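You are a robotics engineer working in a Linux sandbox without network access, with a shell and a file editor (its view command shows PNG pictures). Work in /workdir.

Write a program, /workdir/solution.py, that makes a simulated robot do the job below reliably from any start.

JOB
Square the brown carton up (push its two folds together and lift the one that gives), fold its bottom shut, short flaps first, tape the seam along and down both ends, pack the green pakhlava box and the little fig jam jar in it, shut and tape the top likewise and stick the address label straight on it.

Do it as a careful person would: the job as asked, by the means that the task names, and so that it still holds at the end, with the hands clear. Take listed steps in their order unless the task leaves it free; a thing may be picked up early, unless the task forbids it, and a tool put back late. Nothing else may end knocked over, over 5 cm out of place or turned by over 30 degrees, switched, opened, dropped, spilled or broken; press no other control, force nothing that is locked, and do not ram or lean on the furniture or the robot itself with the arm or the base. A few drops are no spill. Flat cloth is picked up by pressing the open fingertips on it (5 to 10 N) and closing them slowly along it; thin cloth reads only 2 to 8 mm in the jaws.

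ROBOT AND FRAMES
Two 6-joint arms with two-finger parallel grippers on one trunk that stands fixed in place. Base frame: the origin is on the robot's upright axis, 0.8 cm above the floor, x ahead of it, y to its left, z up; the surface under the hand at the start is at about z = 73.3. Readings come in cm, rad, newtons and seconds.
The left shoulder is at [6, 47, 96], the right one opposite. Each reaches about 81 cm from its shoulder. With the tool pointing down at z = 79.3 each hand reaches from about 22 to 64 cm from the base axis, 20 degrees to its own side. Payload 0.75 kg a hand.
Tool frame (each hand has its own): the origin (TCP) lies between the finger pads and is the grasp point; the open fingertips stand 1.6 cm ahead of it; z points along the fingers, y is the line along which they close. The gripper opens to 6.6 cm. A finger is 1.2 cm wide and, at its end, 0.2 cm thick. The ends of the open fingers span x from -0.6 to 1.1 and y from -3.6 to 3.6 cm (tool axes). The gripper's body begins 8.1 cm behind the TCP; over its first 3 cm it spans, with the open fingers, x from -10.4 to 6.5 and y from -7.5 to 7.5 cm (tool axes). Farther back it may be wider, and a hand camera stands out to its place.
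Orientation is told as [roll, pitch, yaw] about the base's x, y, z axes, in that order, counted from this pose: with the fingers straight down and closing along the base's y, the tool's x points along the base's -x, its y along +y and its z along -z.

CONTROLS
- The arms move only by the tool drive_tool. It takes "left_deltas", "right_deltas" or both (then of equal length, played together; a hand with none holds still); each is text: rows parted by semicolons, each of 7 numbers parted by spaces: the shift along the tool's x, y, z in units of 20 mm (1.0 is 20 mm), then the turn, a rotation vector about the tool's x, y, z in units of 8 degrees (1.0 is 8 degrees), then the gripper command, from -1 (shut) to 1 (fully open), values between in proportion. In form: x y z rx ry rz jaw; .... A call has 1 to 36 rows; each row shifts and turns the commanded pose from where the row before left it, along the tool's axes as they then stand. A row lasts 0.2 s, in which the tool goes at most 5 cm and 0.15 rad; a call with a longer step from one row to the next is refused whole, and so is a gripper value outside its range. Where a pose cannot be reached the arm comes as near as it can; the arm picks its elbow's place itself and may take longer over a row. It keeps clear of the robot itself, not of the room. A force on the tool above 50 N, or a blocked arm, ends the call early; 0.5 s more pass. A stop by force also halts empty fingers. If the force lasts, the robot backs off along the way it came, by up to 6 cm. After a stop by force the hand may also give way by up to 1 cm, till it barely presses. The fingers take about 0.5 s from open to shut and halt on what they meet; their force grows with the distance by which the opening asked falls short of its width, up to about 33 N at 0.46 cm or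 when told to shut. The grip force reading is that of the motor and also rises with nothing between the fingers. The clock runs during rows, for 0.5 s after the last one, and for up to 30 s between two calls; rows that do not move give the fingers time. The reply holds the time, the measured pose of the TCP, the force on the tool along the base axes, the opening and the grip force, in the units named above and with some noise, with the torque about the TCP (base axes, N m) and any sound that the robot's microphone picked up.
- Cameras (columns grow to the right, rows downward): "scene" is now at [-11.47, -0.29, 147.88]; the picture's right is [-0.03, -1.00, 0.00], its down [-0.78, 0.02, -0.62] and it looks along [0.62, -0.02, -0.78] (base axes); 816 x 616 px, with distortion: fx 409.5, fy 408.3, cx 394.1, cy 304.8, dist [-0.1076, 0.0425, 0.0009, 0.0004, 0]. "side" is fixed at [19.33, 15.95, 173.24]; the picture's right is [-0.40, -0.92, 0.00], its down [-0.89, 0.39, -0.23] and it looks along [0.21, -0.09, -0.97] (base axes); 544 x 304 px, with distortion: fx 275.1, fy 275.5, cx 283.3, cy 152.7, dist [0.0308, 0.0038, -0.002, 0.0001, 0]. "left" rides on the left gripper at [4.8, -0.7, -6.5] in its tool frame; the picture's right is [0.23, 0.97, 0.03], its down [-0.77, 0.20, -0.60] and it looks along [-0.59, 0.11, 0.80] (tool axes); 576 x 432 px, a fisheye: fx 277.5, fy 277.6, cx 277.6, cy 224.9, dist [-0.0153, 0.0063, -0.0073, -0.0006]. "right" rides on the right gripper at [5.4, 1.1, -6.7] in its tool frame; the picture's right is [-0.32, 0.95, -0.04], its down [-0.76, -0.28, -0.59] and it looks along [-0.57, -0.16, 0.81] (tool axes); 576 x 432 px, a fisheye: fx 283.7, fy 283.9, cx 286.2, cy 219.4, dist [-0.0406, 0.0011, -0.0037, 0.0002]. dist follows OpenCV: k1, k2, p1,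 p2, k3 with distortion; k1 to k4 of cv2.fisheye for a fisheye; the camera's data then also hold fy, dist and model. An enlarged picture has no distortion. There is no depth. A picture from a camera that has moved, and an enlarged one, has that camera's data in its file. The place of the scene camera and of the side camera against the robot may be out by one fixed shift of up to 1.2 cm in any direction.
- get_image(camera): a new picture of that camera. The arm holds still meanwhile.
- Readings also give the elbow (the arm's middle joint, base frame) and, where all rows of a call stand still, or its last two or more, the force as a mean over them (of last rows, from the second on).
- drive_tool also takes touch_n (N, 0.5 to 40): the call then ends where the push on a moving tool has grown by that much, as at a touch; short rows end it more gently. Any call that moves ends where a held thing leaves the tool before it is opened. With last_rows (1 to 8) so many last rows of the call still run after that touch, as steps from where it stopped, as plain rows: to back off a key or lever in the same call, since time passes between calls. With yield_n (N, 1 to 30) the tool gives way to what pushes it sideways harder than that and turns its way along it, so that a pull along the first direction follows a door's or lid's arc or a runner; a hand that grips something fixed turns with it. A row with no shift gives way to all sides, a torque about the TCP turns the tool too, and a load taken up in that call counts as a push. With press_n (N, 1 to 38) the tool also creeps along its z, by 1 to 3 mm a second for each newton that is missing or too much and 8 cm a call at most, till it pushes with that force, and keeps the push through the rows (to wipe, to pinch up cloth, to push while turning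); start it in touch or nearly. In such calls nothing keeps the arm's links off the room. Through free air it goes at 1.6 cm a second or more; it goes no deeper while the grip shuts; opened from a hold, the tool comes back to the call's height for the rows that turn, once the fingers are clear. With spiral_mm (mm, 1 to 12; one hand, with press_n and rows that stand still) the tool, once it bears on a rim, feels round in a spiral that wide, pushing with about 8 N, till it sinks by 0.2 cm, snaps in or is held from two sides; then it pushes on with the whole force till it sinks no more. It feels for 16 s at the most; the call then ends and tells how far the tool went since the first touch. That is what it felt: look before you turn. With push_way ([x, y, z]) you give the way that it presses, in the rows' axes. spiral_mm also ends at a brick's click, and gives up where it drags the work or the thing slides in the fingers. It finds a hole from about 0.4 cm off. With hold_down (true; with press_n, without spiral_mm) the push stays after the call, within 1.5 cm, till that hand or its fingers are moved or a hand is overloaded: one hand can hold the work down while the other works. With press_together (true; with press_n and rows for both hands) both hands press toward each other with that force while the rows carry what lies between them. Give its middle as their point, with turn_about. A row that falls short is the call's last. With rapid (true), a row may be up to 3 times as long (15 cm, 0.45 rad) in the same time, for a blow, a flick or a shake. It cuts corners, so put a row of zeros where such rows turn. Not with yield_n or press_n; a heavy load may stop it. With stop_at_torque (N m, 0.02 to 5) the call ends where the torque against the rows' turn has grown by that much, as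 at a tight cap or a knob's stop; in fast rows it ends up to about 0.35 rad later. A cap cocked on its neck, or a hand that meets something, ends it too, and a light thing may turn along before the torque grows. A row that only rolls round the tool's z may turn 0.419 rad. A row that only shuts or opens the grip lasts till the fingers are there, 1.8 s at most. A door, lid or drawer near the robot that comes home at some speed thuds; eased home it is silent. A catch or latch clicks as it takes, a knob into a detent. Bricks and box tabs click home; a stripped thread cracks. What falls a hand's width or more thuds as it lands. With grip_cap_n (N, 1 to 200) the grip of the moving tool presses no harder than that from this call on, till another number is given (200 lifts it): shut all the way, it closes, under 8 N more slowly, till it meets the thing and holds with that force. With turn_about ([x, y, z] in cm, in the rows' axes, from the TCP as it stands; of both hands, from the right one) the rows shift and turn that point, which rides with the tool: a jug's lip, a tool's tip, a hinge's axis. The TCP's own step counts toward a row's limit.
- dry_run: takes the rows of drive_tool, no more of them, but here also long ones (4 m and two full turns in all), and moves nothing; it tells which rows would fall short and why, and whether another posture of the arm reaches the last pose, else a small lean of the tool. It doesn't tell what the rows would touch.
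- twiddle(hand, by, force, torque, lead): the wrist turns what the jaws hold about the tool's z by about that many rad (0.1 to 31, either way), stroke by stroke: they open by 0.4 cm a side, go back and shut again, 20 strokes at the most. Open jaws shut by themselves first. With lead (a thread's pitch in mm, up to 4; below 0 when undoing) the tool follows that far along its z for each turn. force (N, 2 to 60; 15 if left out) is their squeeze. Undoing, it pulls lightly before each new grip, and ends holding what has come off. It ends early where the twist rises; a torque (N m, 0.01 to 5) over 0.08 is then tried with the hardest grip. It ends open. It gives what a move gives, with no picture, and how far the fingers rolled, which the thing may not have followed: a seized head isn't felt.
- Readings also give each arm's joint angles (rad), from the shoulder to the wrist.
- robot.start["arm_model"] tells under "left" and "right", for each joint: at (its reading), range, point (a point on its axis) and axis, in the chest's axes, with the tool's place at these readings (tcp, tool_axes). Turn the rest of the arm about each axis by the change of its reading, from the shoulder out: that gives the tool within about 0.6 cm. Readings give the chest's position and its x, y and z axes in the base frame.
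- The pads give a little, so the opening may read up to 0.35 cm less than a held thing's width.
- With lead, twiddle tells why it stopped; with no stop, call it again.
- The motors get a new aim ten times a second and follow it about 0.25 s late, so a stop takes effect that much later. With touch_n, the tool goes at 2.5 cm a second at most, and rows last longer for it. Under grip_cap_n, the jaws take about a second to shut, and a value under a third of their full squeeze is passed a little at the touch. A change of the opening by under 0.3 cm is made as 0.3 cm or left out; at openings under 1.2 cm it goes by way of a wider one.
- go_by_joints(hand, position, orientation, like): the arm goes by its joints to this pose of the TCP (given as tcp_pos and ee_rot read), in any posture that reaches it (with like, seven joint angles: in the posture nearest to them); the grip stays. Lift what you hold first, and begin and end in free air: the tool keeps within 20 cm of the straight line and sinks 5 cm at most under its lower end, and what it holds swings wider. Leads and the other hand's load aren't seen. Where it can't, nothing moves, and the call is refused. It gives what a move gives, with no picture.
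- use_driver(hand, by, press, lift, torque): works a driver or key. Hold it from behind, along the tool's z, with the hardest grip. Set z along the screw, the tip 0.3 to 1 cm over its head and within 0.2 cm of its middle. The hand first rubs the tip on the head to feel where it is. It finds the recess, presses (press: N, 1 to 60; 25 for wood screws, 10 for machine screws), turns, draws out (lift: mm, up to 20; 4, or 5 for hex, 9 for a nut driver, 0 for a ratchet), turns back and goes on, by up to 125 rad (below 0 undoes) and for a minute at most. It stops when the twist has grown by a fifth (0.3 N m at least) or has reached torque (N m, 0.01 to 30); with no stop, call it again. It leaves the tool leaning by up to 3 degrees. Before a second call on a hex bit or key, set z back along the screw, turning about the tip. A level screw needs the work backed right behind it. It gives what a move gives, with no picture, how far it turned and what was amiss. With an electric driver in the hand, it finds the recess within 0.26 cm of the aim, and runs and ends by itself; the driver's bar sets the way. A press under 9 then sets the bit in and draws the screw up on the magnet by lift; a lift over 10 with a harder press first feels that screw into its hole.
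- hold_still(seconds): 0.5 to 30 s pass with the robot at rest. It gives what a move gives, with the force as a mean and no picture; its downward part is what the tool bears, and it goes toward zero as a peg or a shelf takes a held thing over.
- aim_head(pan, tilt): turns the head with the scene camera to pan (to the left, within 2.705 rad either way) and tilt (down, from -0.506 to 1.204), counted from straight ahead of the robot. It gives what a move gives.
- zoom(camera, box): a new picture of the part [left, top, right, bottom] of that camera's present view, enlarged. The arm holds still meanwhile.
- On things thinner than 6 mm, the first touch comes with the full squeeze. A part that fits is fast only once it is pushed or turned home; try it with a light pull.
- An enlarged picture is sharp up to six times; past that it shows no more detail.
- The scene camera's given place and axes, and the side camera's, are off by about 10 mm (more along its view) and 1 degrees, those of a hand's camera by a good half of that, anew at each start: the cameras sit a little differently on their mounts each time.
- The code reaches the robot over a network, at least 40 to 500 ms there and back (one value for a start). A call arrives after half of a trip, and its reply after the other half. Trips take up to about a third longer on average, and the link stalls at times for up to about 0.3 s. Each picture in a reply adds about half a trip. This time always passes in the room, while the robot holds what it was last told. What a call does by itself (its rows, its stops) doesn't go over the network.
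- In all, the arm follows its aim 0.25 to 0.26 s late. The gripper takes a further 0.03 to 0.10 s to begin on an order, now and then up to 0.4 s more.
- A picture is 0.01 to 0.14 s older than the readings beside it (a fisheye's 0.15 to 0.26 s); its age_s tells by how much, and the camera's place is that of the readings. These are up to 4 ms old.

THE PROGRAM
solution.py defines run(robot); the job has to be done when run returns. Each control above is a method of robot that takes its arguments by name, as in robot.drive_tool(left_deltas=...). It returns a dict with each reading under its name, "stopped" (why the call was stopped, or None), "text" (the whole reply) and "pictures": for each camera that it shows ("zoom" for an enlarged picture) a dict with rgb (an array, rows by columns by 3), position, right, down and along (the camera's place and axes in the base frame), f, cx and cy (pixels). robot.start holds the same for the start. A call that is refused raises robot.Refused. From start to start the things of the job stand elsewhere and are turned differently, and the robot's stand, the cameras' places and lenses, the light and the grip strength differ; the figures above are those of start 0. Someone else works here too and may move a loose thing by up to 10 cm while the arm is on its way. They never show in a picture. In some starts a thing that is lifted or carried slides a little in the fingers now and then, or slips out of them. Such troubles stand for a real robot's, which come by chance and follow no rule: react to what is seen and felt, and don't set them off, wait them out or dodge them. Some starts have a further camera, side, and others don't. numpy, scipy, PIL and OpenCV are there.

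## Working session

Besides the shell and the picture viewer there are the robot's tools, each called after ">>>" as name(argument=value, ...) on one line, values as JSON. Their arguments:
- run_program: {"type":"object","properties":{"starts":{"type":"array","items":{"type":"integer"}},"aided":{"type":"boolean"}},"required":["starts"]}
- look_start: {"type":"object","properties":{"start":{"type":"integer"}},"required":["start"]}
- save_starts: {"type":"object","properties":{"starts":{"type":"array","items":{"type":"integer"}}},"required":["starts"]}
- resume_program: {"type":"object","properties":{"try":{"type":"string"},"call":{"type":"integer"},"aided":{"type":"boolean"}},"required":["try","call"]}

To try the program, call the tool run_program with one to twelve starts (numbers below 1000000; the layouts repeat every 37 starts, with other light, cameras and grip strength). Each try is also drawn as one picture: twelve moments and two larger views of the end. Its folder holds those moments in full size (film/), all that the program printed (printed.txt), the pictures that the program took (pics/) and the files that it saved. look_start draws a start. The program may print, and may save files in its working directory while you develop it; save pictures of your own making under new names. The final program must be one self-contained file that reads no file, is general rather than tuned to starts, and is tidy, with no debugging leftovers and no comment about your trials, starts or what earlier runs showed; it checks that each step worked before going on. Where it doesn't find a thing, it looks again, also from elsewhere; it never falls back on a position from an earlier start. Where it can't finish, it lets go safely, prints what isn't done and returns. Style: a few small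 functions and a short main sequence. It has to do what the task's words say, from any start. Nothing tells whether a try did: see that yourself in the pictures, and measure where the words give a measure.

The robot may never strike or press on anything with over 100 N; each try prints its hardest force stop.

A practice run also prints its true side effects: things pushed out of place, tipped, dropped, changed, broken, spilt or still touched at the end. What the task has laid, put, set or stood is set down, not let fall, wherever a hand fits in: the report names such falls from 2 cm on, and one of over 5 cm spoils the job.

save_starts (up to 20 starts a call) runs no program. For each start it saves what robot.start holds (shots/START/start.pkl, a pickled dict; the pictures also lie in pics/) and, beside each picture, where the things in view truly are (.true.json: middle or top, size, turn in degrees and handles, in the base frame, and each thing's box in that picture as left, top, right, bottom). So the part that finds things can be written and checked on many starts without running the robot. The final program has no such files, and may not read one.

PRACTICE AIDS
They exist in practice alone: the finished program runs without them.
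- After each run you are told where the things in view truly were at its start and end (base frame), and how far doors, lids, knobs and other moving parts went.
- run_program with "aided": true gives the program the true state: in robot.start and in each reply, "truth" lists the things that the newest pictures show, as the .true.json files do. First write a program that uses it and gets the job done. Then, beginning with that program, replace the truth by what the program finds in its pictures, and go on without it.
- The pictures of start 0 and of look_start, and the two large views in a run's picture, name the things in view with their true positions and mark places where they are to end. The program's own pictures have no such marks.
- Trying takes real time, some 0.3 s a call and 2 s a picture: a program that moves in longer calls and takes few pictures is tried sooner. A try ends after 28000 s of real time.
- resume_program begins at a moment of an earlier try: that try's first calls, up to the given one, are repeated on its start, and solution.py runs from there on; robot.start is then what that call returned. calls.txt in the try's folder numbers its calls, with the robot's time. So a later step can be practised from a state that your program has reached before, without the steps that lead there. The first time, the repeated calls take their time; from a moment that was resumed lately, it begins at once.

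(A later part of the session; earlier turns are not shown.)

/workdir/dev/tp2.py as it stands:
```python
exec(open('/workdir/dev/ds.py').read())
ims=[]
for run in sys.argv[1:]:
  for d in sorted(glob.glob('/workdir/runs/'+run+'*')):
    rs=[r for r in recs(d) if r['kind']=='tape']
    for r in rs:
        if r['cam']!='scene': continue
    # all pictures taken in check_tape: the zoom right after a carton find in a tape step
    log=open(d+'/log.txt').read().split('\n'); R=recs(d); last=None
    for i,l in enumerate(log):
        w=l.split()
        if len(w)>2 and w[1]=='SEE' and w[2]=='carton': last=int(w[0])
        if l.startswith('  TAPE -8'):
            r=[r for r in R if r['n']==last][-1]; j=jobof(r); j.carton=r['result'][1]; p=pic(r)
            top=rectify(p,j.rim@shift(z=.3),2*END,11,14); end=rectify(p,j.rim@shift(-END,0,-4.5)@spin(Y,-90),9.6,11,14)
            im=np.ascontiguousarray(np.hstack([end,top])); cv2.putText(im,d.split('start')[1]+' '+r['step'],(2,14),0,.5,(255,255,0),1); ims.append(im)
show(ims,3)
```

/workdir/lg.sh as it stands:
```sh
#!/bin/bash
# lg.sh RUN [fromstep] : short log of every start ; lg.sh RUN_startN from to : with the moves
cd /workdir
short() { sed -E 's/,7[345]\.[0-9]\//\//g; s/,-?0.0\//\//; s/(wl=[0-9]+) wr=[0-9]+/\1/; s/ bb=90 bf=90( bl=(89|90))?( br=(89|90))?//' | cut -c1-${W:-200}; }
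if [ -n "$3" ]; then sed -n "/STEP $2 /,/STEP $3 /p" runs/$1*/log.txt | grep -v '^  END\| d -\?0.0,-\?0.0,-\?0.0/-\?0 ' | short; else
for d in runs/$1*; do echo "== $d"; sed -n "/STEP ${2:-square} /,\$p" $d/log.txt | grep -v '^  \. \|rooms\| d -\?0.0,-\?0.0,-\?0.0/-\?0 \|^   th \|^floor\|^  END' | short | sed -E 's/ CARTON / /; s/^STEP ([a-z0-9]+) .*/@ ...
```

>>> run_program(starts=[74,80,83,84,85,88,90,92], aided=true)

```text
start 74: the program ran to its end; ended at 1145 s after 399 calls; force stops 0; side effects: none; picture: runs/108_start74/film.png
truly, at the start (base frame, cm): brown carton middle [44.0, -7.0, 73.4], turned -80.0 degrees; green pakhlava box middle [37.1, 32.1, 75.0], turned 0.0 degrees; brown carton inside top [39.6, -7.8, 81.1], turned -80.0 degrees; little fig jam jar middle [39.6, 20.6, 75.6], turned -108.0 degrees; address label middle [54.5, 27.6, 80.8], turned -91.0 degrees; label feeder middle [57.1, 27.6, 77.0], turned -91.0 degrees; brown carton left bottom flap middle [35.0, -5.0, 74.1], turned to 0.0 degrees (shut 90.0, open 0.0); brown carton front bottom flap middle [35.2, -8.6, 73.4], turned to 0.0 degrees (shut 90.0, open 0.0); brown carton left wall middle [43.4, -3.6, 74.1], turned to 2.0 degrees (shut 90.0, open 0.0); brown carton back bottom flap middle [37.8, -23.3, 74.3], turned to 0.0 degrees (shut 90.0, open 0.0); brown carton back wall middle [46.6, -21.8, 74.3], turned to 178.0 degrees (shut 90.0, open 0.0); brown carton left top flap middle [51.8, -2.1, 74.1], turned to 0.0 degrees (shut 90.0, open 0.0); brown carton front top flap middle [52.7, -5.5, 73.4], turned to 0.0 degrees (shut 90.0, open 0.0); brown carton back top flap middle [55.3, -20.3, 74.3], turned to 0.0 degrees (shut 90.0, open 0.0);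 red tape gun middle [48.4, -41.7, 76.1], turned 11.0 degrees
truly, at the end (base frame, cm): brown carton middle [48.4, -7.8, 78.5], turned -56.0 degrees; green pakhlava box middle [40.2, -9.5, 75.7], turned -56.0 degrees; little fig jam jar middle [46.0, -17.9, 76.3], turned -119.0 degrees; address label middle [44.2, -11.3, 83.7], turned -147.0 degrees; brown carton right top flap middle [46.1, -18.1, 83.2], turned to 90.0 degrees (shut 90.0, open 0.0); red tape gun middle [48.6, -41.6, 76.1], turned 11.0 degrees; brown carton back top flap middle [38.8, -14.2, 83.5], turned to 90.2 degrees (shut 90.0, open 0.0); brown carton right wall middle [48.3, -21.3, 78.5], turned to 89.9 degrees (shut 90.0, open 0.0); label feeder middle [57.1, 27.5, 77.0], turned -91.0 degrees; brown carton back wall middle [35.7, -16.3, 78.5], turned to 90.1 degrees (shut 90.0, open 0.0); brown carton front top flap middle [45.3, -9.9, 83.5], turned to 90.3 degrees (shut 90.0, open 0.0); brown carton left top flap middle [38.0, -5.9, 83.2], turned to 90.0 degrees (shut 90.0, open 0.0); brown carton back bottom flap middle [38.8, -14.2, 73.4], turned to 90.0 degrees (shut 90.0, open 0.0); brown carton left wall middle [35.8, -2.7, 78.5], turned to 89.9 degrees (shut 90.0, open 0.0); brown carton front bottom flap middle [45.3, -9.9, 73.4], turned to 90.0 degrees (shut 90.0, open 0.0)
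truly, parts that move: brown carton left bottom flap turns from 90 (shut) to 0 (open) degrees: 0 at the start, 0 to 111.9 on the way, 89.7 at the end; brown carton front bottom flap turns from 90 (shut) to 0 (open) degrees: 0 at the start, 0 to 90.3 on the way, 90 at the end; brown carton left wall turns from 90 (shut) to 0 (open) degrees: 2 at the start, 2 to 135 on the way, 89.9 at the end; brown carton back bottom flap turns from 90 (shut) to 0 (open) degrees: 0 at the start, -0.5 to 90.3 on the way, 90 at the end; brown carton back wall turns from 90 (shut) to 0 (open) degrees: 178 at the start, 45 to 178 on the way, 90.1 at the end; brown carton left top flap turns from 90 (shut) to 0 (open) degrees: 0 at the start, 0 to 114.7 on the way, 90 at the end; brown carton front top flap turns from 90 (shut) to 0 (open) degrees: 0 at the start, -40.8 to 90.3 on the way, 90.3 at the end; brown carton back top flap turns from 90 (shut) to 0 (open) degrees: 0 at the start, -33 to 90.3 on the way, 90.2 at the end

start 80: the program ran to its end; ended at 1032 s after 380 calls; force stops 0; side effects: none; picture: runs/108_start80/film.png
truly, at the start (base frame, cm): brown carton middle [49.3, -5.6, 73.4], turned -79.0 degrees; green pakhlava box middle [35.5, 30.1, 74.9], turned 38.0 degrees; brown carton inside top [44.9, -6.4, 81.1], turned -79.0 degrees; little fig jam jar middle [38.2, 18.6, 75.6], turned -108.0 degrees; address label middle [54.5, 25.2, 80.8], turned -97.0 degrees; brown carton left bottom flap middle [40.3, -3.8, 74.1], turned to 0.0 degrees (shut 90.0, open 0.0); brown carton front bottom flap middle [40.6, -7.3, 73.4], turned to 0.0 degrees (shut 90.0, open 0.0); brown carton back bottom flap middle [43.5, -22.0, 74.3], turned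 to 0.0 degrees (shut 90.0, open 0.0); brown carton left wall middle [48.7, -2.1, 74.1], turned to 2.0 degrees (shut 90.0, open 0.0); label feeder middle [57.1, 24.9, 77.0], turned -97.0 degrees; brown carton back wall middle [52.2, -20.3, 74.3], turned to 178.0 degrees (shut 90.0, open 0.0); brown carton left top flap middle [57.0, -0.5, 74.1], turned to 0.0 degrees (shut 90.0, open 0.0); brown carton front top flap middle [58.0, -3.9, 73.4], turned to 0.0 degrees (shut 90.0, open 0.0); brown carton back top flap middle [60.9, -18.6, 74.3], turned to 0.0 degrees (shut 90.0, open 0.0)
truly, at the end (base frame, cm): brown carton middle [48.9, -10.0, 78.5], turned -56.0 degrees; green pakhlava box middle [40.7, -11.8, 75.6], turned -56.0 degrees; brown carton inside top [42.5, -14.3, 74.0], turned -56.0 degrees; little fig jam jar middle [46.4, -20.1, 76.3], turned -119.0 degrees; address label middle [45.0, -13.4, 83.7], turned -145.0 degrees; brown carton right top flap middle [46.6, -20.4, 83.2], turned to 90.0 degrees (shut 90.0, open 0.0); brown carton back top flap middle [39.3, -16.4, 83.5], turned to 90.2 degrees (shut 90.0, open 0.0); brown carton right wall middle [48.7, -23.6, 78.5], turned to 89.9 degrees (shut 90.0, open 0.0); label feeder middle [57.1, 24.9, 77.0], turned -97.0 degrees; brown carton back wall middle [36.1, -18.5, 78.5], turned to 90.1 degrees (shut 90.0, open 0.0); brown carton front top flap middle [45.7, -12.1, 83.5], turned to 90.3 degrees (shut 90.0, open 0.0); red tape gun middle [60.4, -45.2, 76.1], turned 17.0 degrees; brown carton left top flap middle [38.4, -8.1, 83.2], turned to 90.0 degrees (shut 90.0, open 0.0); brown carton back bottom flap middle [39.3, -16.4, 73.4], turned to 90.0 degrees (shut 90.0, open 0.0); brown carton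 front bottom flap middle [45.7, -12.1, 73.4], turned to 90.0 degrees (shut 90.0, open 0.0); brown carton left wall middle [36.3, -5.0, 78.5], turned to 89.9 degrees (shut 90.0, open 0.0)
truly, parts that move: brown carton left bottom flap turns from 90 (shut) to 0 (open) degrees: 0 at the start, 0 to 115.4 on the way, 89.7 at the end; brown carton front bottom flap turns from 90 (shut) to 0 (open) degrees: 0 at the start, -2.8 to 90.3 on the way, 90 at the end; brown carton back bottom flap turns from 90 (shut) to 0 (open) degrees: 0 at the start, -1.8 to 90.3 on the way, 90 at the end; brown carton left wall turns from 90 (shut) to 0 (open) degrees: 2 at the start, 2 to 135 on the way, 89.9 at the end; brown carton back wall turns from 90 (shut) to 0 (open) degrees: 178 at the start, 45 to 178 on the way, 90.1 at the end; brown carton left top flap turns from 90 (shut) to 0 (open) degrees: 0 at the start, 0 to 116.9 on the way, 90 at the end; brown carton front top flap turns from 90 (shut) to 0 (open) degrees: 0 at the start, -39.8 to 90.3 on the way, 90.3 at the end; brown carton back top flap turns from 90 (shut) to 0 (open) degrees: 0 at the start, -33.4 to 90.3 on the way, 90.2 at the end

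start 83: the program ran to its end; ended at 1047 s after 388 calls; force stops 0; side effects: none; picture: runs/108_start83/film.png
truly, at the start (base frame, cm): brown carton middle [42.7, -6.4, 73.5], turned -105.0 degrees; green pakhlava box middle [35.9, 32.4, 75.0], turned 25.0 degrees; brown carton inside top [38.4, -5.2, 81.2], turned -105.0 degrees; little fig jam jar middle [33.4, 21.2, 75.8], turned -84.0 degrees; address label middle [49.7, 30.7, 80.8], turned -91.0 degrees; brown carton left bottom flap middle [35.4, -0.8, 74.1], turned to 0.0 degrees (shut 90.0, open 0.0); brown carton front bottom flap middle [34.1, -4.1, 73.5], turned to 0.0 degrees (shut 90.0, open 0.0); brown carton left wall middle [43.6, -3.0, 74.1], turned to 2.0 degrees (shut 90.0, open 0.0); brown carton back bottom flap middle [30.3, -18.6, 74.4], turned to 0.0 degrees (shut 90.0, open 0.0); brown carton left top flap middle [51.8, -5.2, 74.1], turned to 0.0 degrees (shut 90.0, open 0.0); brown carton back wall middle [38.8, -20.8, 74.4], turned to 178.0 degrees (shut 90.0, open 0.0); brown carton front top flap middle [51.3, -8.7, 73.5], turned to 0.0 degrees (shut 90.0, open 0.0); label feeder middle [52.3, 30.7, 77.1], turned -91.0 degrees; brown carton back top flap middle [47.4, -23.1, 74.4], turned to 0.0 degrees (shut 90.0, open 0.0)
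truly, at the end (base frame, cm): brown carton middle [49.1, -9.1, 78.6], turned -56.0 degrees; green pakhlava box middle [41.2, -10.6, 75.7], turned -56.0 degrees; brown carton inside top [42.7, -13.3, 74.1], turned -56.0 degrees; little fig jam jar middle [46.9, -19.0, 76.5], turned -18.0 degrees; address label middle [45.2, -12.8, 83.8], turned -146.0 degrees; brown carton right top flap middle [46.8, -19.4, 83.2], turned to 90.0 degrees (shut 90.0, open 0.0); label feeder middle [52.3, 30.7, 77.1], turned -91.0 degrees; red tape gun middle [47.3, -43.2, 76.2], turned -18.0 degrees; brown carton back top flap middle [39.5, -15.5, 83.6], turned to 90.2 degrees (shut 90.0, open 0.0); brown carton right wall middle [48.9, -22.6, 78.6], turned to 89.9 degrees (shut 90.0, open 0.0); brown carton back wall middle [36.3, -17.6, 78.6], turned to 90.1 degrees (shut 90.0, open 0.0); brown carton front top flap middle [45.9, -11.2, 83.6], turned to 90.3 degrees (shut 90.0, open 0.0); brown carton left top flap middle [38.6, -7.2, 83.2], turned to 90.0 degrees (shut 90.0, open 0.0); brown carton back bottom flap middle [39.5, -15.5, 73.5], turned to 90.0 degrees (shut 90.0, open 0.0); brown carton front bottom flap middle [45.9, -11.2, 73.5], turned to 90.0 degrees (shut 90.0, open 0.0); brown carton left wall middle [36.5, -4.0, 78.6], turned to 89.9 degrees (shut 90.0, open 0.0)
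truly, parts that move: brown carton left bottom flap turns from 90 (shut) to 0 (open) degrees: 0 at the start, 0 to 117.4 on the way, 89.7 at the end; brown carton front bottom flap turns from 90 (shut) to 0 (open) degrees: 0 at the start, -2.7 to 90.3 on the way, 90 at the end; brown carton left wall turns from 90 (shut) to 0 (open) degrees: 2 at the start, 2 to 135 on the way, 89.9 at the end; brown carton back bottom flap turns from 90 (shut) to 0 (open) degrees: 0 at the start, -2.4 to 90.3 on the way, 90 at the end; brown carton left top flap turns from 90 (shut) to 0 (open) degrees: 0 at the start, 0 to 115.5 on the way, 90 at the end; brown carton back wall turns from 90 (shut) to 0 (open) degrees: 178 at the start, 45 to 178 on the way, 90.1 at the end; brown carton front top flap turns from 90 (shut) to 0 (open) degrees: 0 at the start, -38.4 to 90.3 on the way, 90.3 at the end; brown carton back top flap turns from 90 (shut) to 0 (open) degrees: 0 at the start, -34.4 to 90.3 on the way, 90.2 at the end

start 84: the program ran to its end; ended at 1086 s after 376 calls; force stops 0; side effects: none; picture: runs/108_start84/film.png
truly, at the start (base frame, cm): brown carton middle [39.6, -3.4, 74.8], turned -69.0 degrees; green pakhlava box middle [35.1, 33.6, 76.3], turned -26.0 degrees; brown carton inside top [35.4, -5.0, 82.5], turned -69.0 degrees; little fig jam jar middle [33.6, 25.4, 77.3], turned -101.0 degrees; address label middle [53.6, 29.5, 82.2], turned -85.0 degrees; brown carton left wall middle [38.4, -0.1, 75.5], turned to 2.0 degrees (shut 90.0, open 0.0); brown carton left bottom flap middle [30.4, -3.1, 75.5], turned to 0.0 degrees (shut 90.0, open 0.0); brown carton front bottom flap middle [31.3, -6.5, 74.8], turned to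 0.0 degrees (shut 90.0, open 0.0); brown carton left top flap middle [46.3, 2.9, 75.5], turned to 0.0 degrees (shut 90.0, open 0.0); brown carton front top flap middle [47.9, -0.3, 74.8], turned to 0.0 degrees (shut 90.0, open 0.0); label feeder middle [56.2, 29.7, 78.4], turned -85.0 degrees; brown carton back wall middle [44.9, -17.5, 75.7], turned to 178.0 degrees (shut 90.0, open 0.0); brown carton back bottom flap middle [36.6, -20.6, 75.7], turned to 0.0 degrees (shut 90.0, open 0.0); brown carton back top flap middle [53.2, -14.3, 75.7], turned to 0.0 degrees (shut 90.0, open 0.0)
truly, at the end (base frame, cm): brown carton middle [45.9, -7.1, 79.9], turned -55.0 degrees; green pakhlava box middle [37.9, -9.0, 76.9], turned -55.0 degrees; brown carton inside top [39.6, -11.5, 75.4], turned -55.0 degrees; little fig jam jar middle [43.5, -16.9, 78.0], turned -36.0 degrees; address label middle [42.1, -10.9, 85.2], turned -145.0 degrees; brown carton right top flap middle [43.9, -17.5, 84.6], turned to 90.0 degrees (shut 90.0, open 0.0); label feeder middle [56.2, 29.7, 78.4], turned -85.0 degrees; brown carton right wall middle [46.1, -20.6, 79.9], turned to 90.2 degrees (shut 90.0, open 0.0); red tape gun middle [54.8, -42.3, 77.6], turned 31.0 degrees; brown carton back top flap middle [36.5, -13.7, 84.9], turned to 90.2 degrees (shut 90.0, open 0.0); brown carton back wall middle [33.3, -15.9, 79.9], turned to 89.8 degrees (shut 90.0, open 0.0); brown carton front top flap middle [42.8, -9.3, 84.9], turned to 90.3 degrees (shut 90.0, open 0.0); brown carton left top flap middle [35.3, -5.5, 84.6], turned to 90.0 degrees (shut 90.0, open 0.0); brown carton back bottom flap middle [36.5, -13.7, 74.8], turned to 90.0 degrees (shut 90.0, open 0.0); brown carton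 left wall middle [33.1, -2.4, 79.9], turned to 90.2 degrees (shut 90.0, open 0.0); brown carton front bottom flap middle [42.8, -9.3, 74.8], turned to 90.0 degrees (shut 90.0, open 0.0)
truly, parts that move: brown carton left wall turns from 90 (shut) to 0 (open) degrees: 2 at the start, 2 to 135 on the way, 90.2 at the end; brown carton left bottom flap turns from 90 (shut) to 0 (open) degrees: 0 at the start, 0 to 113.8 on the way, 89.7 at the end; brown carton front bottom flap turns from 90 (shut) to 0 (open) degrees: 0 at the start, -2.6 to 90.3 on the way, 90 at the end; brown carton left top flap turns from 90 (shut) to 0 (open) degrees: 0 at the start, 0 to 117.1 on the way, 90 at the end; brown carton front top flap turns from 90 (shut) to 0 (open) degrees: 0 at the start, -36 to 90.3 on the way, 90.3 at the end; brown carton back wall turns from 90 (shut) to 0 (open) degrees: 178 at the start, 45 to 178 on the way, 89.8 at the end; brown carton back bottom flap turns from 90 (shut) to 0 (open) degrees: 0 at the start, -2.5 to 90.3 on the way, 90 at the end; brown carton back top flap turns from 90 (shut) to 0 (open) degrees: 0 at the start, -38 to 90.3 on the way, 90.2 at the end

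start 85: the program ran to its end; ended at 1224 s after 420 calls; force stops 0; side effects: none; picture: runs/108_start85/film.png
truly, at the start (base frame, cm): brown carton middle [46.3, -9.0, 73.3], turned -101.0 degrees; green pakhlava box middle [44.0, 29.9, 74.7], turned -10.0 degrees; brown carton inside top [41.9, -8.1, 81.0], turned -101.0 degrees; little fig jam jar middle [44.6, 20.8, 75.6], turned -114.0 degrees; address label middle [59.9, 21.0, 80.6], turned -87.0 degrees; brown carton front bottom flap middle [37.6, -7.2, 73.3], turned to 0.0 degrees (shut 90.0, open 0.0); brown carton left bottom flap middle [38.7, -3.9, 73.9], turned to 0.0 degrees (shut 90.0, open 0.0); brown carton left wall middle [47.0, -5.5, 73.9], turned to 2.0 degrees (shut 90.0, open 0.0); brown carton back bottom flap middle [34.6, -21.9, 74.2], turned to 0.0 degrees (shut 90.0, open 0.0); brown carton back wall middle [43.3, -23.7, 74.2], turned to 178.0 degrees (shut 90.0, open 0.0); brown carton front top flap middle [55.0, -10.7, 73.3], turned to 0.0 degrees (shut 90.0, open 0.0); brown carton left top flap middle [55.3, -7.2, 73.9], turned to 0.0 degrees (shut 90.0, open 0.0); brown carton back top flap middle [52.0, -25.4, 74.2], turned to 0.0 degrees (shut 90.0, open 0.0); label feeder middle [62.5, 21.1, 76.9], turned -87.0 degrees; red tape gun middle [50.8, -43.7, 76.0], turned -40.0 degrees
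truly, at the end (base frame, cm): brown carton middle [49.2, -8.4, 78.4], turned -53.0 degrees; green pakhlava box middle [41.4, -10.1, 75.4], turned -54.0 degrees; brown carton inside top [43.0, -12.9, 73.9], turned -53.0 degrees; little fig jam jar middle [47.4, -18.6, 76.4], turned -124.0 degrees; address label middle [45.4, -12.1, 83.6], turned -142.0 degrees; brown carton right top flap middle [47.4, -18.8, 83.0], turned to 90.0 degrees (shut 90.0, open 0.0); brown carton back top flap middle [39.8, -15.1, 83.4], turned to 90.2 degrees (shut 90.0, open 0.0); red tape gun middle [50.9, -43.9, 76.0], turned -39.0 degrees; brown carton right wall middle [49.6, -21.9, 78.4], turned to 90.4 degrees (shut 90.0, open 0.0); brown carton back wall middle [36.8, -17.4, 78.4], turned to 89.6 degrees (shut 90.0, open 0.0); brown carton front top flap middle [46.1, -10.7, 83.4], turned to 90.3 degrees (shut 90.0, open 0.0); label feeder middle [62.5, 21.1, 76.9], turned -87.0 degrees; brown carton left top flap middle [38.6, -7.0, 83.0], turned to 90.0 degrees (shut 90.0, open 0.0); brown carton back bottom flap middle [39.8, -15.1, 73.3], turned to 90.0 degrees (shut 90.0, open 0.0); brown carton front bottom flap middle [46.1, -10.7, 73.3], turned to 90.0 degrees (shut 90.0, open 0.0); brown carton left wall middle [36.3, -3.9, 78.4], turned to 90.4 degrees (shut 90.0, open 0.0)
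truly, parts that move: brown carton front bottom flap turns from 90 (shut) to 0 (open) degrees: 0 at the start, -5 to 90.3 on the way, 90 at the end; brown carton left bottom flap turns from 90 (shut) to 0 (open) degrees: 0 at the start, 0 to 114.5 on the way, 89.7 at the end; brown carton left wall turns from 90 (shut) to 0 (open) degrees: 2 at the start, 2 to 135 on the way, 90.4 at the end; brown carton back bottom flap turns from 90 (shut) to 0 (open) degrees: 0 at the start, -6 to 90.3 on the way, 90 at the end; brown carton back wall turns from 90 (shut) to 0 (open) degrees: 178 at the start, 45 to 178 on the way, 89.6 at the end; brown carton front top flap turns from 90 (shut) to 0 (open) degrees: 0 at the start, -36.4 to 90.3 on the way, 90.3 at the end; brown carton left top flap turns from 90 (shut) to 0 (open) degrees: 0 at the start, 0 to 115.1 on the way, 90 at the end; brown carton back top flap turns from 90 (shut) to 0 (open) degrees: 0 at the start, -34 to 90.3 on the way, 90.2 at the end

start 88: the program ran to its end; ended at 930 s after 362 calls; force stops 0; side effects: none; picture: runs/108_start88/film.png
truly, at the start (base frame, cm): brown carton middle [39.8, -10.5, 75.1], turned -86.0 degrees; green pakhlava box middle [32.1, 34.8, 76.6], turned -40.0 degrees; brown carton inside top [35.3, -10.8, 82.8], turned -86.0 degrees; little fig jam jar middle [36.2, 17.4, 77.6], turned -115.0 degrees; address label middle [49.2, 23.6, 82.5], turned -67.0 degrees; brown carton left bottom flap middle [31.0, -7.6, 75.8], turned to 0.0 degrees (shut 90.0, open 0.0); brown carton front bottom flap middle [30.9, -11.2, 75.1], turned to 0.0 degrees (shut 90.0, open 0.0); brown carton left wall middle [39.5, -7.0, 75.8], turned to 2.0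 degrees (shut 90.0, open 0.0); brown carton left top flap middle [48.0, -6.3, 75.8], turned to 0.0 degrees (shut 90.0, open 0.0); brown carton back bottom flap middle [32.1, -26.1, 76.0], turned to 0.0 degrees (shut 90.0, open 0.0); brown carton front top flap middle [48.6, -9.8, 75.1], turned to 0.0 degrees (shut 90.0, open 0.0); brown carton back wall middle [40.9, -25.4, 76.0], turned to 178.0 degrees (shut 90.0, open 0.0); brown carton back top flap middle [49.8, -24.7, 76.0], turned to 0.0 degrees (shut 90.0, open 0.0); label feeder middle [51.6, 24.6, 78.7], turned -67.0 degrees
truly, at the end (base frame, cm): brown carton middle [45.7, -6.8, 80.2], turned -56.0 degrees; green pakhlava box middle [37.6, -8.2, 77.3], turned -56.0 degrees; brown carton inside top [39.4, -11.1, 75.7], turned -56.0 degrees; little fig jam jar middle [43.6, -16.7, 78.3], turned -140.0 degrees; address label middle [42.2, -10.1, 85.5], turned -145.0 degrees; label feeder middle [51.6, 24.6, 78.7], turned -67.0 degrees; brown carton right top flap middle [43.5, -17.2, 84.9], turned to 90.0 degrees (shut 90.0, open 0.0); red tape gun middle [53.1, -48.3, 77.8], turned 71.0 degrees; brown carton right wall middle [45.7, -20.3, 80.2], turned to 89.8 degrees (shut 90.0, open 0.0); brown carton back top flap middle [36.2, -13.3, 85.2], turned to 90.2 degrees (shut 90.0, open 0.0); brown carton back wall middle [33.0, -15.4, 80.2], turned to 90.2 degrees (shut 90.0, open 0.0); brown carton front top flap middle [42.6, -8.9, 85.2], turned to 90.3 degrees (shut 90.0, open 0.0); brown carton left top flap middle [35.2, -5.0, 84.9], turned to 90.0 degrees (shut 90.0, open 0.0); brown carton back bottom flap middle [36.2, -13.3, 75.1], turned to 90.0 degrees (shut 90.0, open 0.0); brown carton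 left wall middle [33.1, -1.9, 80.2], turned to 89.8 degrees (shut 90.0, open 0.0); brown carton front bottom flap middle [42.6, -8.9, 75.1], turned to 90.0 degrees (shut 90.0, open 0.0)
truly, parts that move: brown carton left bottom flap turns from 90 (shut) to 0 (open) degrees: 0 at the start, 0 to 113 on the way, 89.7 at the end; brown carton front bottom flap turns from 90 (shut) to 0 (open) degrees: 0 at the start, -1.8 to 90.3 on the way, 90 at the end; brown carton left wall turns from 90 (shut) to 0 (open) degrees: 2 at the start, 2 to 135 on the way, 89.8 at the end; brown carton left top flap turns from 90 (shut) to 0 (open) degrees: 0 at the start, 0 to 113.9 on the way, 90 at the end; brown carton back bottom flap turns from 90 (shut) to 0 (open) degrees: 0 at the start, -0.5 to 90.3 on the way, 90 at the end; brown carton front top flap turns from 90 (shut) to 0 (open) degrees: 0 at the start, -42.1 to 90.3 on the way, 90.3 at the end; brown carton back wall turns from 90 (shut) to 0 (open) degrees: 178 at the start, 45 to 178 on the way, 90.2 at the end; brown carton back top flap turns from 90 (shut) to 0 (open) degrees: 0 at the start, -33.8 to 90.3 on the way, 90.2 at the end

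start 90: the program ran to its end; ended at 1083 s after 384 calls; force stops 0; side effects: none; picture: runs/108_start90/film.png
truly, at the start (base frame, cm): brown carton middle [36.6, -17.8, 75.1], turned -86.0 degrees; green pakhlava box middle [38.4, 21.7, 76.7], turned -22.0 degrees; brown carton inside top [32.1, -18.2, 82.8], turned -86.0 degrees; little fig jam jar middle [36.1, 7.7, 77.5], turned -101.0 degrees; address label middle [52.0, 14.7, 82.5], turned -96.0 degrees; label feeder middle [54.6, 14.4, 78.7], turned -96.0 degrees; brown carton left wall middle [36.3, -14.3, 75.8], turned to 2.0 degrees (shut 90.0, open 0.0); brown carton left bottom flap middle [27.9, -15.0, 75.8], turned to 0.0 degrees (shut 90.0, open 0.0); brown carton left top flap middle [44.8, -13.7, 75.8], turned to 0.0 degrees (shut 90.0, open 0.0); brown carton front bottom flap middle [27.7, -18.5, 75.1], turned to 0.0 degrees (shut 90.0, open 0.0); brown carton back bottom flap middle [28.9, -33.5, 76.1], turned to 0.0 degrees (shut 90.0, open 0.0); brown carton front top flap middle [45.4, -17.2, 75.1], turned to 0.0 degrees (shut 90.0, open 0.0); brown carton back wall middle [37.7, -32.8, 76.1], turned to 178.0 degrees (shut 90.0, open 0.0); brown carton back top flap middle [46.6, -32.1, 76.1], turned to 0.0 degrees (shut 90.0, open 0.0)
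truly, at the end (base frame, cm): brown carton middle [41.3, -8.0, 80.2], turned -52.0 degrees; green pakhlava box middle [33.3, -9.4, 77.4], turned -51.0 degrees; brown carton inside top [35.2, -12.7, 75.8], turned -52.0 degrees; little fig jam jar middle [39.1, -17.8, 78.2], turned -25.0 degrees; address label middle [37.8, -11.5, 85.5], turned -140.0 degrees; brown carton right top flap middle [39.7, -18.5, 84.9], turned to 90.0 degrees (shut 90.0, open 0.0); brown carton right wall middle [42.0, -21.5, 80.2], turned to 90.2 degrees (shut 90.0, open 0.0); red tape gun middle [39.2, -53.8, 77.9], turned 62.0 degrees; brown carton back top flap middle [32.1, -15.0, 85.3], turned to 90.2 degrees (shut 90.0, open 0.0); brown carton front top flap middle [38.2, -10.3, 85.3], turned to 90.3 degrees (shut 90.0, open 0.0); label feeder middle [54.6, 14.4, 78.7], turned -96.0 degrees; brown carton back wall middle [29.1, -17.3, 80.2], turned to 89.8 degrees (shut 90.0, open 0.0); brown carton left top flap middle [30.6, -6.9, 84.9], turned to 90.0 degrees (shut 90.0, open 0.0); brown carton back bottom flap middle [32.1, -15.0, 75.1], turned to 90.0 degrees (shut 90.0, open 0.0); carton leaflet middle [72.2, -20.8, 88.2], turned -96.0 degrees; brown carton front bottom flap middle [38.2, -10.3, 75.1], turned to 90.0 degrees (shut 90.0, open 0.0)
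truly, parts that move: brown carton left wall turns from 90 (shut) to 0 (open) degrees: 2 at the start, 2 to 135 on the way, 90.2 at the end; brown carton left bottom flap turns from 90 (shut) to 0 (open) degrees: 0 at the start, 0 to 114.6 on the way, 89.7 at the end; brown carton left top flap turns from 90 (shut) to 0 (open) degrees: 0 at the start, 0 to 117.6 on the way, 90 at the end; brown carton front bottom flap turns from 90 (shut) to 0 (open) degrees: 0 at the start, -0.4 to 90.3 on the way, 90 at the end; brown carton back bottom flap turns from 90 (shut) to 0 (open) degrees: 0 at the start, -0.4 to 90.3 on the way, 90 at the end; brown carton front top flap turns from 90 (shut) to 0 (open) degrees: 0 at the start, -39.7 to 90.3 on the way, 90.3 at the end; brown carton back wall turns from 90 (shut) to 0 (open) degrees: 178 at the start, 45 to 178 on the way, 89.8 at the end; brown carton back top flap turns from 90 (shut) to 0 (open) degrees: 0 at the start, -34.8 to 90.3 on the way, 90.2 at the end

start 92: the program ran to its end; ended at 1122 s after 381 calls; force stops 0; side effects: none; picture: runs/108_start92/film.png
truly, at the start (base frame, cm): brown carton middle [42.0, -6.8, 74.0], turned -93.0 degrees; green pakhlava box middle [32.0, 33.7, 75.4], turned 0.0 degrees; brown carton inside top [37.6, -6.5, 81.7], turned -93.0 degrees; little fig jam jar middle [40.6, 19.7, 76.4], turned -110.0 degrees; address label middle [51.0, 24.8, 81.3], turned -107.0 degrees; label feeder middle [53.5, 24.0, 77.6], turned -107.0 degrees; brown carton front bottom flap middle [33.2, -6.3, 74.0], turned to 0.0 degrees (shut 90.0, open 0.0); brown carton left bottom flap middle [33.7, -2.8, 74.6], turned to 0.0 degrees (shut 90.0, open 0.0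); brown carton back bottom flap middle [32.3, -21.3, 74.9], turned to 0.0 degrees (shut 90.0, open 0.0); brown carton left wall middle [42.2, -3.3, 74.6], turned to 2.0 degrees (shut 90.0, open 0.0); brown carton back wall middle [41.2, -21.8, 74.9], turned to 178.0 degrees (shut 90.0, open 0.0); brown carton left top flap middle [50.7, -3.8, 74.6], turned to 0.0 degrees (shut 90.0, open 0.0); brown carton front top flap middle [50.9, -7.3, 74.0], turned to 0.0 degrees (shut 90.0, open 0.0); brown carton back top flap middle [50.1, -22.3, 74.9], turned to 0.0 degrees (shut 90.0, open 0.0)
truly, at the end (base frame, cm): brown carton middle [49.6, -8.5, 79.1], turned -57.0 degrees; green pakhlava box middle [41.6, -10.2, 76.1], turned -56.0 degrees; brown carton inside top [43.2, -12.7, 74.6], turned -57.0 degrees; little fig jam jar middle [47.2, -19.0, 77.2], turned -151.0 degrees; address label middle [45.6, -12.0, 84.3], turned -146.0 degrees; brown carton right top flap middle [47.3, -18.8, 83.7], turned to 90.0 degrees (shut 90.0, open 0.0); label feeder middle [53.5, 24.0, 77.6], turned -107.0 degrees; brown carton back top flap middle [40.0, -14.8, 84.1], turned to 90.2 degrees (shut 90.0, open 0.0); brown carton right wall middle [49.4, -22.0, 79.1], turned to 89.8 degrees (shut 90.0, open 0.0); red tape gun middle [55.1, -44.5, 76.7], turned 36.0 degrees; brown carton back wall middle [36.8, -16.9, 79.1], turned to 90.2 degrees (shut 90.0, open 0.0); brown carton front top flap middle [46.4, -10.6, 84.1], turned to 90.3 degrees (shut 90.0, open 0.0); brown carton left top flap middle [39.2, -6.5, 83.7], turned to 90.0 degrees (shut 90.0, open 0.0); brown carton back bottom flap middle [40.0, -14.8, 74.0], turned to 90.0 degrees (shut 90.0, open 0.0); brown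 carton front bottom flap middle [46.4, -10.6, 74.0], turned to 90.0 degrees (shut 90.0, open 0.0); brown carton left wall middle [37.1, -3.4, 79.1], turned to 89.8 degrees (shut 90.0, open 0.0)
truly, parts that move: brown carton front bottom flap turns from 90 (shut) to 0 (open) degrees: 0 at the start, -1.7 to 90.3 on the way, 90 at the end; brown carton left bottom flap turns from 90 (shut) to 0 (open) degrees: 0 at the start, 0 to 113.9 on the way, 89.7 at the end; brown carton back bottom flap turns from 90 (shut) to 0 (open) degrees: 0 at the start, -1.4 to 90.3 on the way, 90 at the end; brown carton left wall turns from 90 (shut) to 0 (open) degrees: 2 at the start, 2 to 135 on the way, 89.8 at the end; brown carton back wall turns from 90 (shut) to 0 (open) degrees: 178 at the start, 45 to 178 on the way, 90.2 at the end; brown carton left top flap turns from 90 (shut) to 0 (open) degrees: 0 at the start, 0 to 115.7 on the way, 90 at the end; brown carton front top flap turns from 90 (shut) to 0 (open) degrees: 0 at the start, -39.5 to 90.3 on the way, 90.3 at the end; brown carton back top flap turns from 90 (shut) to 0 (open) degrees: 0 at the start, -32.9 to 90.3 on the way, 90.2 at the end
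```

```bash
cd /workdir; for d in runs/108_*; do echo "$(basename $d): $(awk '/^STEP/{s=$2} /^RETRY/{print s": "$0";"}' $d/log.txt | tr '\n' ' ') gun $(grep 'gun: grip' $d/log.txt | awk '{print $5}' | tr '\n' ' ') $(grep 'lay_label' $d/log.txt | head -1| sed -E 's/^  \. [0-9]+ lay_label:[0-9]+//' ) $(grep 'rooms to_label' $d/log.txt | tail -1 | awk '{print $3,$4}') $(grep LABEL $d/log.txt | tail -1) $(tail -1 $d/log.txt | cut -c1-80)"; done; python3 dev/tp2.py 108
```

```text
108_start74: ttape: RETRY stopped in row 10 (right hand): the held thing left the tool; the commanded pose is now the measured one;  gun 72 73 72 73   l e=-0.1,-0.1,0.4 r0 F=4,-3,-3 w0.0 3 13.1,10.3,1.4,2.4   LABEL 0.4,0.4,-0.4 0.93 DONE 398 t=1141
108_start80:  gun 41 39 39 38   l e=-0.1,-0.2,0.3 r0 F=5,-5,-4 w0.0 3 13.2,10.1,1.2,2.3   LABEL 0.2,0.5,0.8 0.99 DONE 379 t=1029
108_start83: ttape: RETRY stopped in row 11 (right hand): the held thing left the tool; the commanded pose is now the measured one;  gun 73 73 73 73   l e=-0.1,-0.2,0.4 r1 F=9,-9,-3 w0.0 3 7.3,4.0,1.3,2.3   LABEL 0.2,0.7,-0.2 0.98 DONE 387 t=1044
108_start84:  gun 39 39 64 64   l e=-0.1,-0.2,0.3 r0 F=9,-9,-5 w0.0 1 10.9,7.9,2.7,4.6   LABEL 0.2,0.8,-0.5 1.00 DONE 375 t=1083
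108_start85: btape: RETRY the tape does not cover the seam;  gun 30 40 71 70 71 71   l e=0.0,-0.1,0.4 r1 F=2,-4,-2 w0.0 3 11.6,15.9,1.4,2.5   LABEL 0.1,0.6,0.7 0.99 DONE 419 t=1219
108_start88:  gun 70 72 71 73   l e=0.2,-0.2,0.2 r1 F=10,-7,-3 w0.0 1 5.2,5.0,2.6,3.5   LABEL -0.3,0.5,0.8 0.95 DONE 361 t=928
108_start90:  gun 65 65 67 66   l e=0.0,-0.3,0.2 r0 F=10,-10,-6 w0.0 0 13.6,14.5,2.8,5.8   LABEL -0.2,0.5,1.3 0.97 DONE 383 t=1079
108_start92:  gun 74 74 74 74   l e=-0.1,-0.2,0.3 r0 F=2,-3,-2 w0.0 3 13.6,10.2,1.5,2.6   LABEL 0.2,0.5,-0.4 0.99 DONE 380 t=1118
```

View /workdir/m.png

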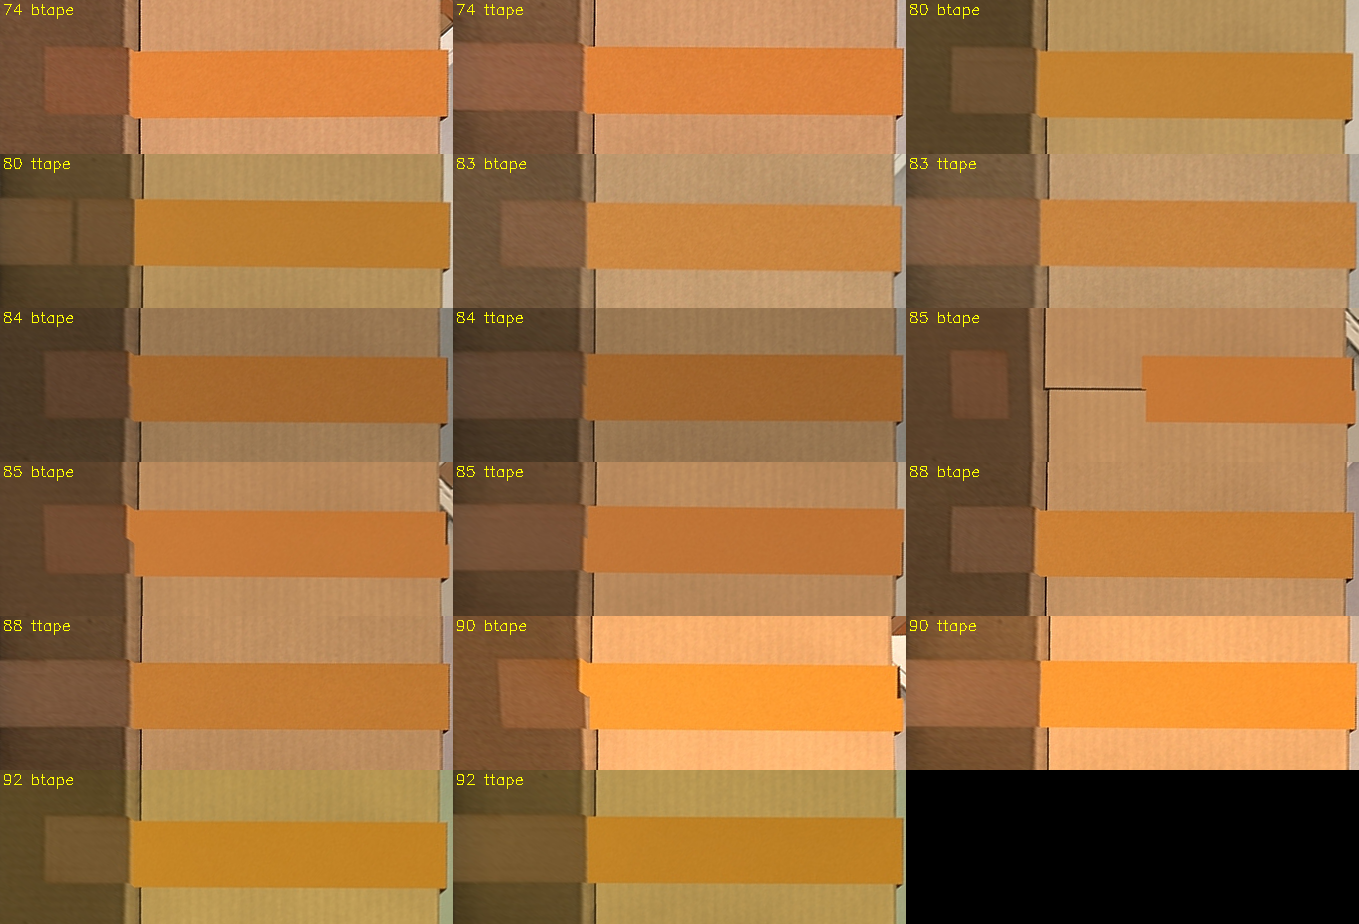

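```bash
cd /workdir && for s in 74 83; do W=190 ./lg.sh 108_start$s ttape label | grep -v "rooms" | head -14; echo; done; W=190 ./lg.sh 108_start85 btape t2 | grep "gun:\|roll\|TAPE\|RETRY\|SEE gun" | head -20 | sed -E 's/ l e=.* r e=/ r e=/; s/ q .*//' | tr '\n' ' ' | sed 's/  \. /\n/g'
```

```text
STEP ttape 322 t=909
  323 SEE carton s q1.57 42.6,-14.0/-59 d -0.1,-0.0/-0 v 90 err 0.3,-0.2/-0.8 tb=51 tf=50 tl=87 tr=87 wl=89
  . 325 travel:395 r e=-0.1,-0.1,-0.1 r0 F=8,-2,-3 w5.1
  . 326 travel:395 r e=0.1,-0.0,-0.1 r0 F=8,-2,-3 w5.4
  . 328 take_gun:1245 r e=-0.1,-0.1,-0.1 r0 F=-5,2,4 w5.4
  . 329 grip:424 r e=-0.1,-0.1,-0.2 r0 F=-6,1,2 w2.2
  . 330 travel:395 r e=-0.2,-0.1,-0.3 r0 F=7,-3,-10 w2.2
  . 332 travel:395 l e=-0.1,-0.0,-0.0 r0 F=7,-11,-2 w6.6 r e=0.0,-0.1,-0.1 r0 F=-1,-2,-0 w2.2
  . 333 travel:395 l e=-0.1,-0.0,-0.0 r0 F=7,-11,-2 w6.6 r e=-0.1,0.1,-0.1 r1 F=0,0,1 w2.2
  gun: grip -3.1,-1.8,1.0 dip 72 true -0.6,-0.2,-0.1
  . 336 travel:395 l e=-0.1,-0.0,-0.0 r0 F=7,-11,-2 w6.6 r e=0.0,-0.1,0.1 r1 F=2,-0,-11 w2.2
  gun: grip -2.8,-1.8,0.9 dip 73 true -0.2,-0.3,-0.2
  . 338 travel:395 l e=-0.1,-0.0,-0.0 r0 F=7,-10,-2 w6.6 r e=-0.1,0.1,0.1 r1 F=0,0,1 w2.2
  . 339 lay_tape:1301 l e=-0.3,0.7,-0.1 r2 F=-4,4,29 w6.5

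STEP ttape 315 t=852
  316 SEE carton s q1.41 42.7,-13.0/-57 d -0.3,-0.1/0 v 90 err 0.2,0.9/0.6 tb=50 tf=50 tl=87 tr=87 wl=89
  . 318 travel:395 r e=0.2,0.1,0.1 r0 F=7,0,-3 w5.5
  . 320 take_gun:1245 r e=0.0,-0.2,0.0 r0 F=-6,0,4 w5.5
  . 321 grip:424 r e=0.1,-0.2,-0.0 r0 F=-4,1,4 w2.2
  . 322 travel:395 r e=0.0,0.0,0.0 r0 F=-2,0,0 w0.0 stopped in row 11 (right hand): the held thing left the tool; the commanded pose is now the measured one
RETRY stopped in row 11 (right hand): the held thing left the tool; the commanded pose is now the measured one
  . 323 rise:975 l e=0.1,-0.1,1.1 r2 F=-1,-1,-5 w0.0
  . 324 rise:975 r e=0.2,-0.1,0.3 r1 F=-2,-1,-6 w0.0
  325 SEE carton s q1.51 42.7,-13.1/-57 d 0.1,-0.1/1 v 90 err 0.2,0.8/1.2 tb=50 tf=50 tl=87 tr=87 wl=89
  326 SEE gun s q1.08 45.1,-52.8/-20 d -1.0,-6.6/-3 v 100,100 err 1.0,1.2/1.3 
  . 327 travel:395 r e=0.4,-0.0,0.4 r1 F=-6,1,2 w5.5
  . 328 settle:417 r e=0.1,0.0,-0.0 r0 F=1,-0,2 w5.5
  . 329 settle:419 r e=0.1,0.1,-0.0 r0 F=-5,1,-2 w5.5

  155 SEE gun s q1.26 50.8,-56.7/-38 d -0.0,-0.1/-1 v 100,100   157 SEE gun s q0.80 50.9,-56.6/-37 d 0.0,0.1/1 v 100,100 err 0.2,0.0/2.0  
158 take_gun:1245 r e=0.0,-0.1,0.4 r0 F=-6,1,4 w5.5   gun: grip -2.3,-1.8,1.7 dip 30 true 0.9,-0.4,-0.9   gun: grip -3.8,-1.8,3.1 dip 40 true -0.7,-0.5,-0.0 
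169 roll:1287 r e=-0.3,0.2,-0.3 r1 F=12,0,-1 w2.2     roller 12.1,-0.4,-4.4 
170 roll:1287 r e=-0.3,0.5,-0.3 r1 F=6,-5,-11 w2.2 heard: rip, rip     roller 11.5,-0.2,-1.4 
171 roll:1287 r e=-0.6,0.5,-0.9 r2 F=-4,-8,-5 w2.2 heard: rip, rip, rip     roller 2.5,-0.6,0.4 
173 roll:1287 r e=-1.1,0.8,-1.0 r4 F=0,-10,-4 w2.2 heard: rip, rip, snap     roller -12.9,-0.3,-2.1 
174 roll:1287 r e=0.8,-0.5,-0.0 r2 F=-1,-3,-2 w2.2     roller -11.9,-0.2,-2.6 
175 roll:1287 r e=0.4,-0.7,0.1 r2 F=-3,-4,-1 w2.2 heard: rip     roller -11.8,-0.6,-4.3 
176 roll:1287 r e=0.2,-0.6,-0.0 r2 F=-2,8,-8 w2.2 heard: rip     roller -11.9,-0.6,-4.5 
177 roll:1287 r e=-0.2,-0.5,0.1 r3 F=0,24,1 w2.2 heard: rip, snap 
```

```bash
cd /workdir && W=190 ./lg.sh 108_start74 ttape label | grep -v "rooms\|roller" | grep -B4 -A22 "^RETRY" | cut -c1-150; echo; W=190 ./lg.sh 108_start83 ttape label | grep "SEE gun\|set_down\|grip:"; grep -m2 "SEE gun" runs/108_start83/log.txt; cat runs/108_start83/printed.txt | tail -5; sed -n '/^322/p' runs/108_start83/calls.txt | cut -c1-1200
```

```text
  . 349 roll:1287 l e=0.3,0.3,-0.4 r2 F=-7,9,20 w5.2 r e=-0.2,0.1,-0.2 r1 F=6,10,-6 w2.2
  . 350 lay_tape:1316 l e=0.2,0.1,0.0 r0 F=12,-7,-4 w5.0
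  . 351 travel:395 r e=-0.2,0.0,-0.4 r1 F=0,0,-3 w2.2
  . 352 travel:395 r e=0.0,0.0,0.0 r0 F=-1,-0,-0 w0.0 stopped in row 10 (right hand): the held thing left the tool; the commanded pose is now the meas
RETRY stopped in row 10 (right hand): the held thing left the tool; the commanded pose is now the measured one
  . 353 rise:975 l e=0.2,0.0,1.2 r1 F=2,-1,-5 w5.0
  . 354 rise:975 r e=0.2,-0.0,0.6 r1 F=1,0,-5 w0.0
  355 SEE gun s q1.32 52.5,-43.9/32 d 5.5,7.7/20 v 100,100 err 0.1,0.1/-0.2 
  . 356 travel:395 r e=0.4,0.0,0.8 r1 F=-6,1,2 w5.5
  . 357 settle:417 r e=-0.0,0.0,-0.1 r0 F=1,-0,2 w5.5
  . 358 settle:419 r e=0.1,0.0,-0.1 r0 F=-6,1,2 w5.5
  . 360 take_gun:1245 r e=-0.0,-0.1,0.1 r0 F=-6,1,4 w5.5
  . 361 grip:424 r e=0.1,-0.2,0.1 r0 F=-8,-1,5 w2.2
  . 362 travel:395 r e=-0.0,-0.0,-0.2 r1 F=9,-2,-9 w2.2
  . 363 travel:395 r e=0.2,-0.1,-0.1 r0 F=-7,-1,-3 w2.2
  . 364 set_down:1257 r e=0.0,0.0,-0.1 r0 F=-0,-1,2 w2.2
  . 365 grip:424 r e=0.1,0.1,-0.1 r0 F=-1,-2,5 w5.0
  . 366 rise:975 r e=-0.1,0.0,-0.2 r0 F=6,0,-4 w5.0
  367 SEE gun s q1.30 48.8,-41.5/11 d 0.3,0.0/0 v 100,100 err 0.2,0.1/0.1 
  . 368 travel:395 l e=-0.1,-0.0,0.8 r2 F=6,-3,3 w5.0
  . 369 settle:417 l e=-0.0,0.1,-0.1 r0 F=1,-0,3 w5.0
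  . 370 settle:419 l e=-0.0,0.0,-0.1 r0 F=4,-2,1 w5.0
  371 SEE carton s q1.62 42.3,-13.1/-56 d -0.9,0.2/2 v 90 err 0.5,-0.3/0.6 tb=90 tf=90 tl=90 tr=90 wr=89
  . 373 travel:395 r e=-0.0,0.0,-0.1 r0 F=-1,0,4 w6.5
  TAPE -8 0.30 8,-14,-58 True
  TAPE 0 0.29 7,-14,-58 True
  TAPE 8 0.29 7,-16,-60 True

  . 321 grip:424 r e=0.1,-0.2,-0.0 r0 F=-4,1,4 w2.2
  326 SEE gun s q1.08 45.1,-52.8/-20 d -1.0,-6.6/-3 v 100,100 err 1.0,1.2/1.3 
  . 332 grip:424 r e=-0.0,-0.0,-0.1 r0 F=-3,1,2 w2.2
  . 356 set_down:1257 r e=-0.1,-0.0,-0.1 r0 F=-0,1,1 w2.2
  . 357 grip:424 r e=0.0,0.1,-0.0 r0 F=2,0,1 w5.0
  359 SEE gun s q0.89 48.1,-42.1/-17 d 0.3,-0.0/0 v 100,100 err 0.8,1.1/1.3 
  39 SEE gun s q1.08 47.4,-41.6,74.0/-17 d 2.4,3.4,0.0/-17 v 100,100 err 0.3,1.5/1.9 
  53 SEE gun s q1.12 47.9,-41.9,73.3/-17 d 0.6,-0.2,-0.7/0 v 100,100 err 0.8,1.2/2.1 
322 870.8 s drive_tool
```

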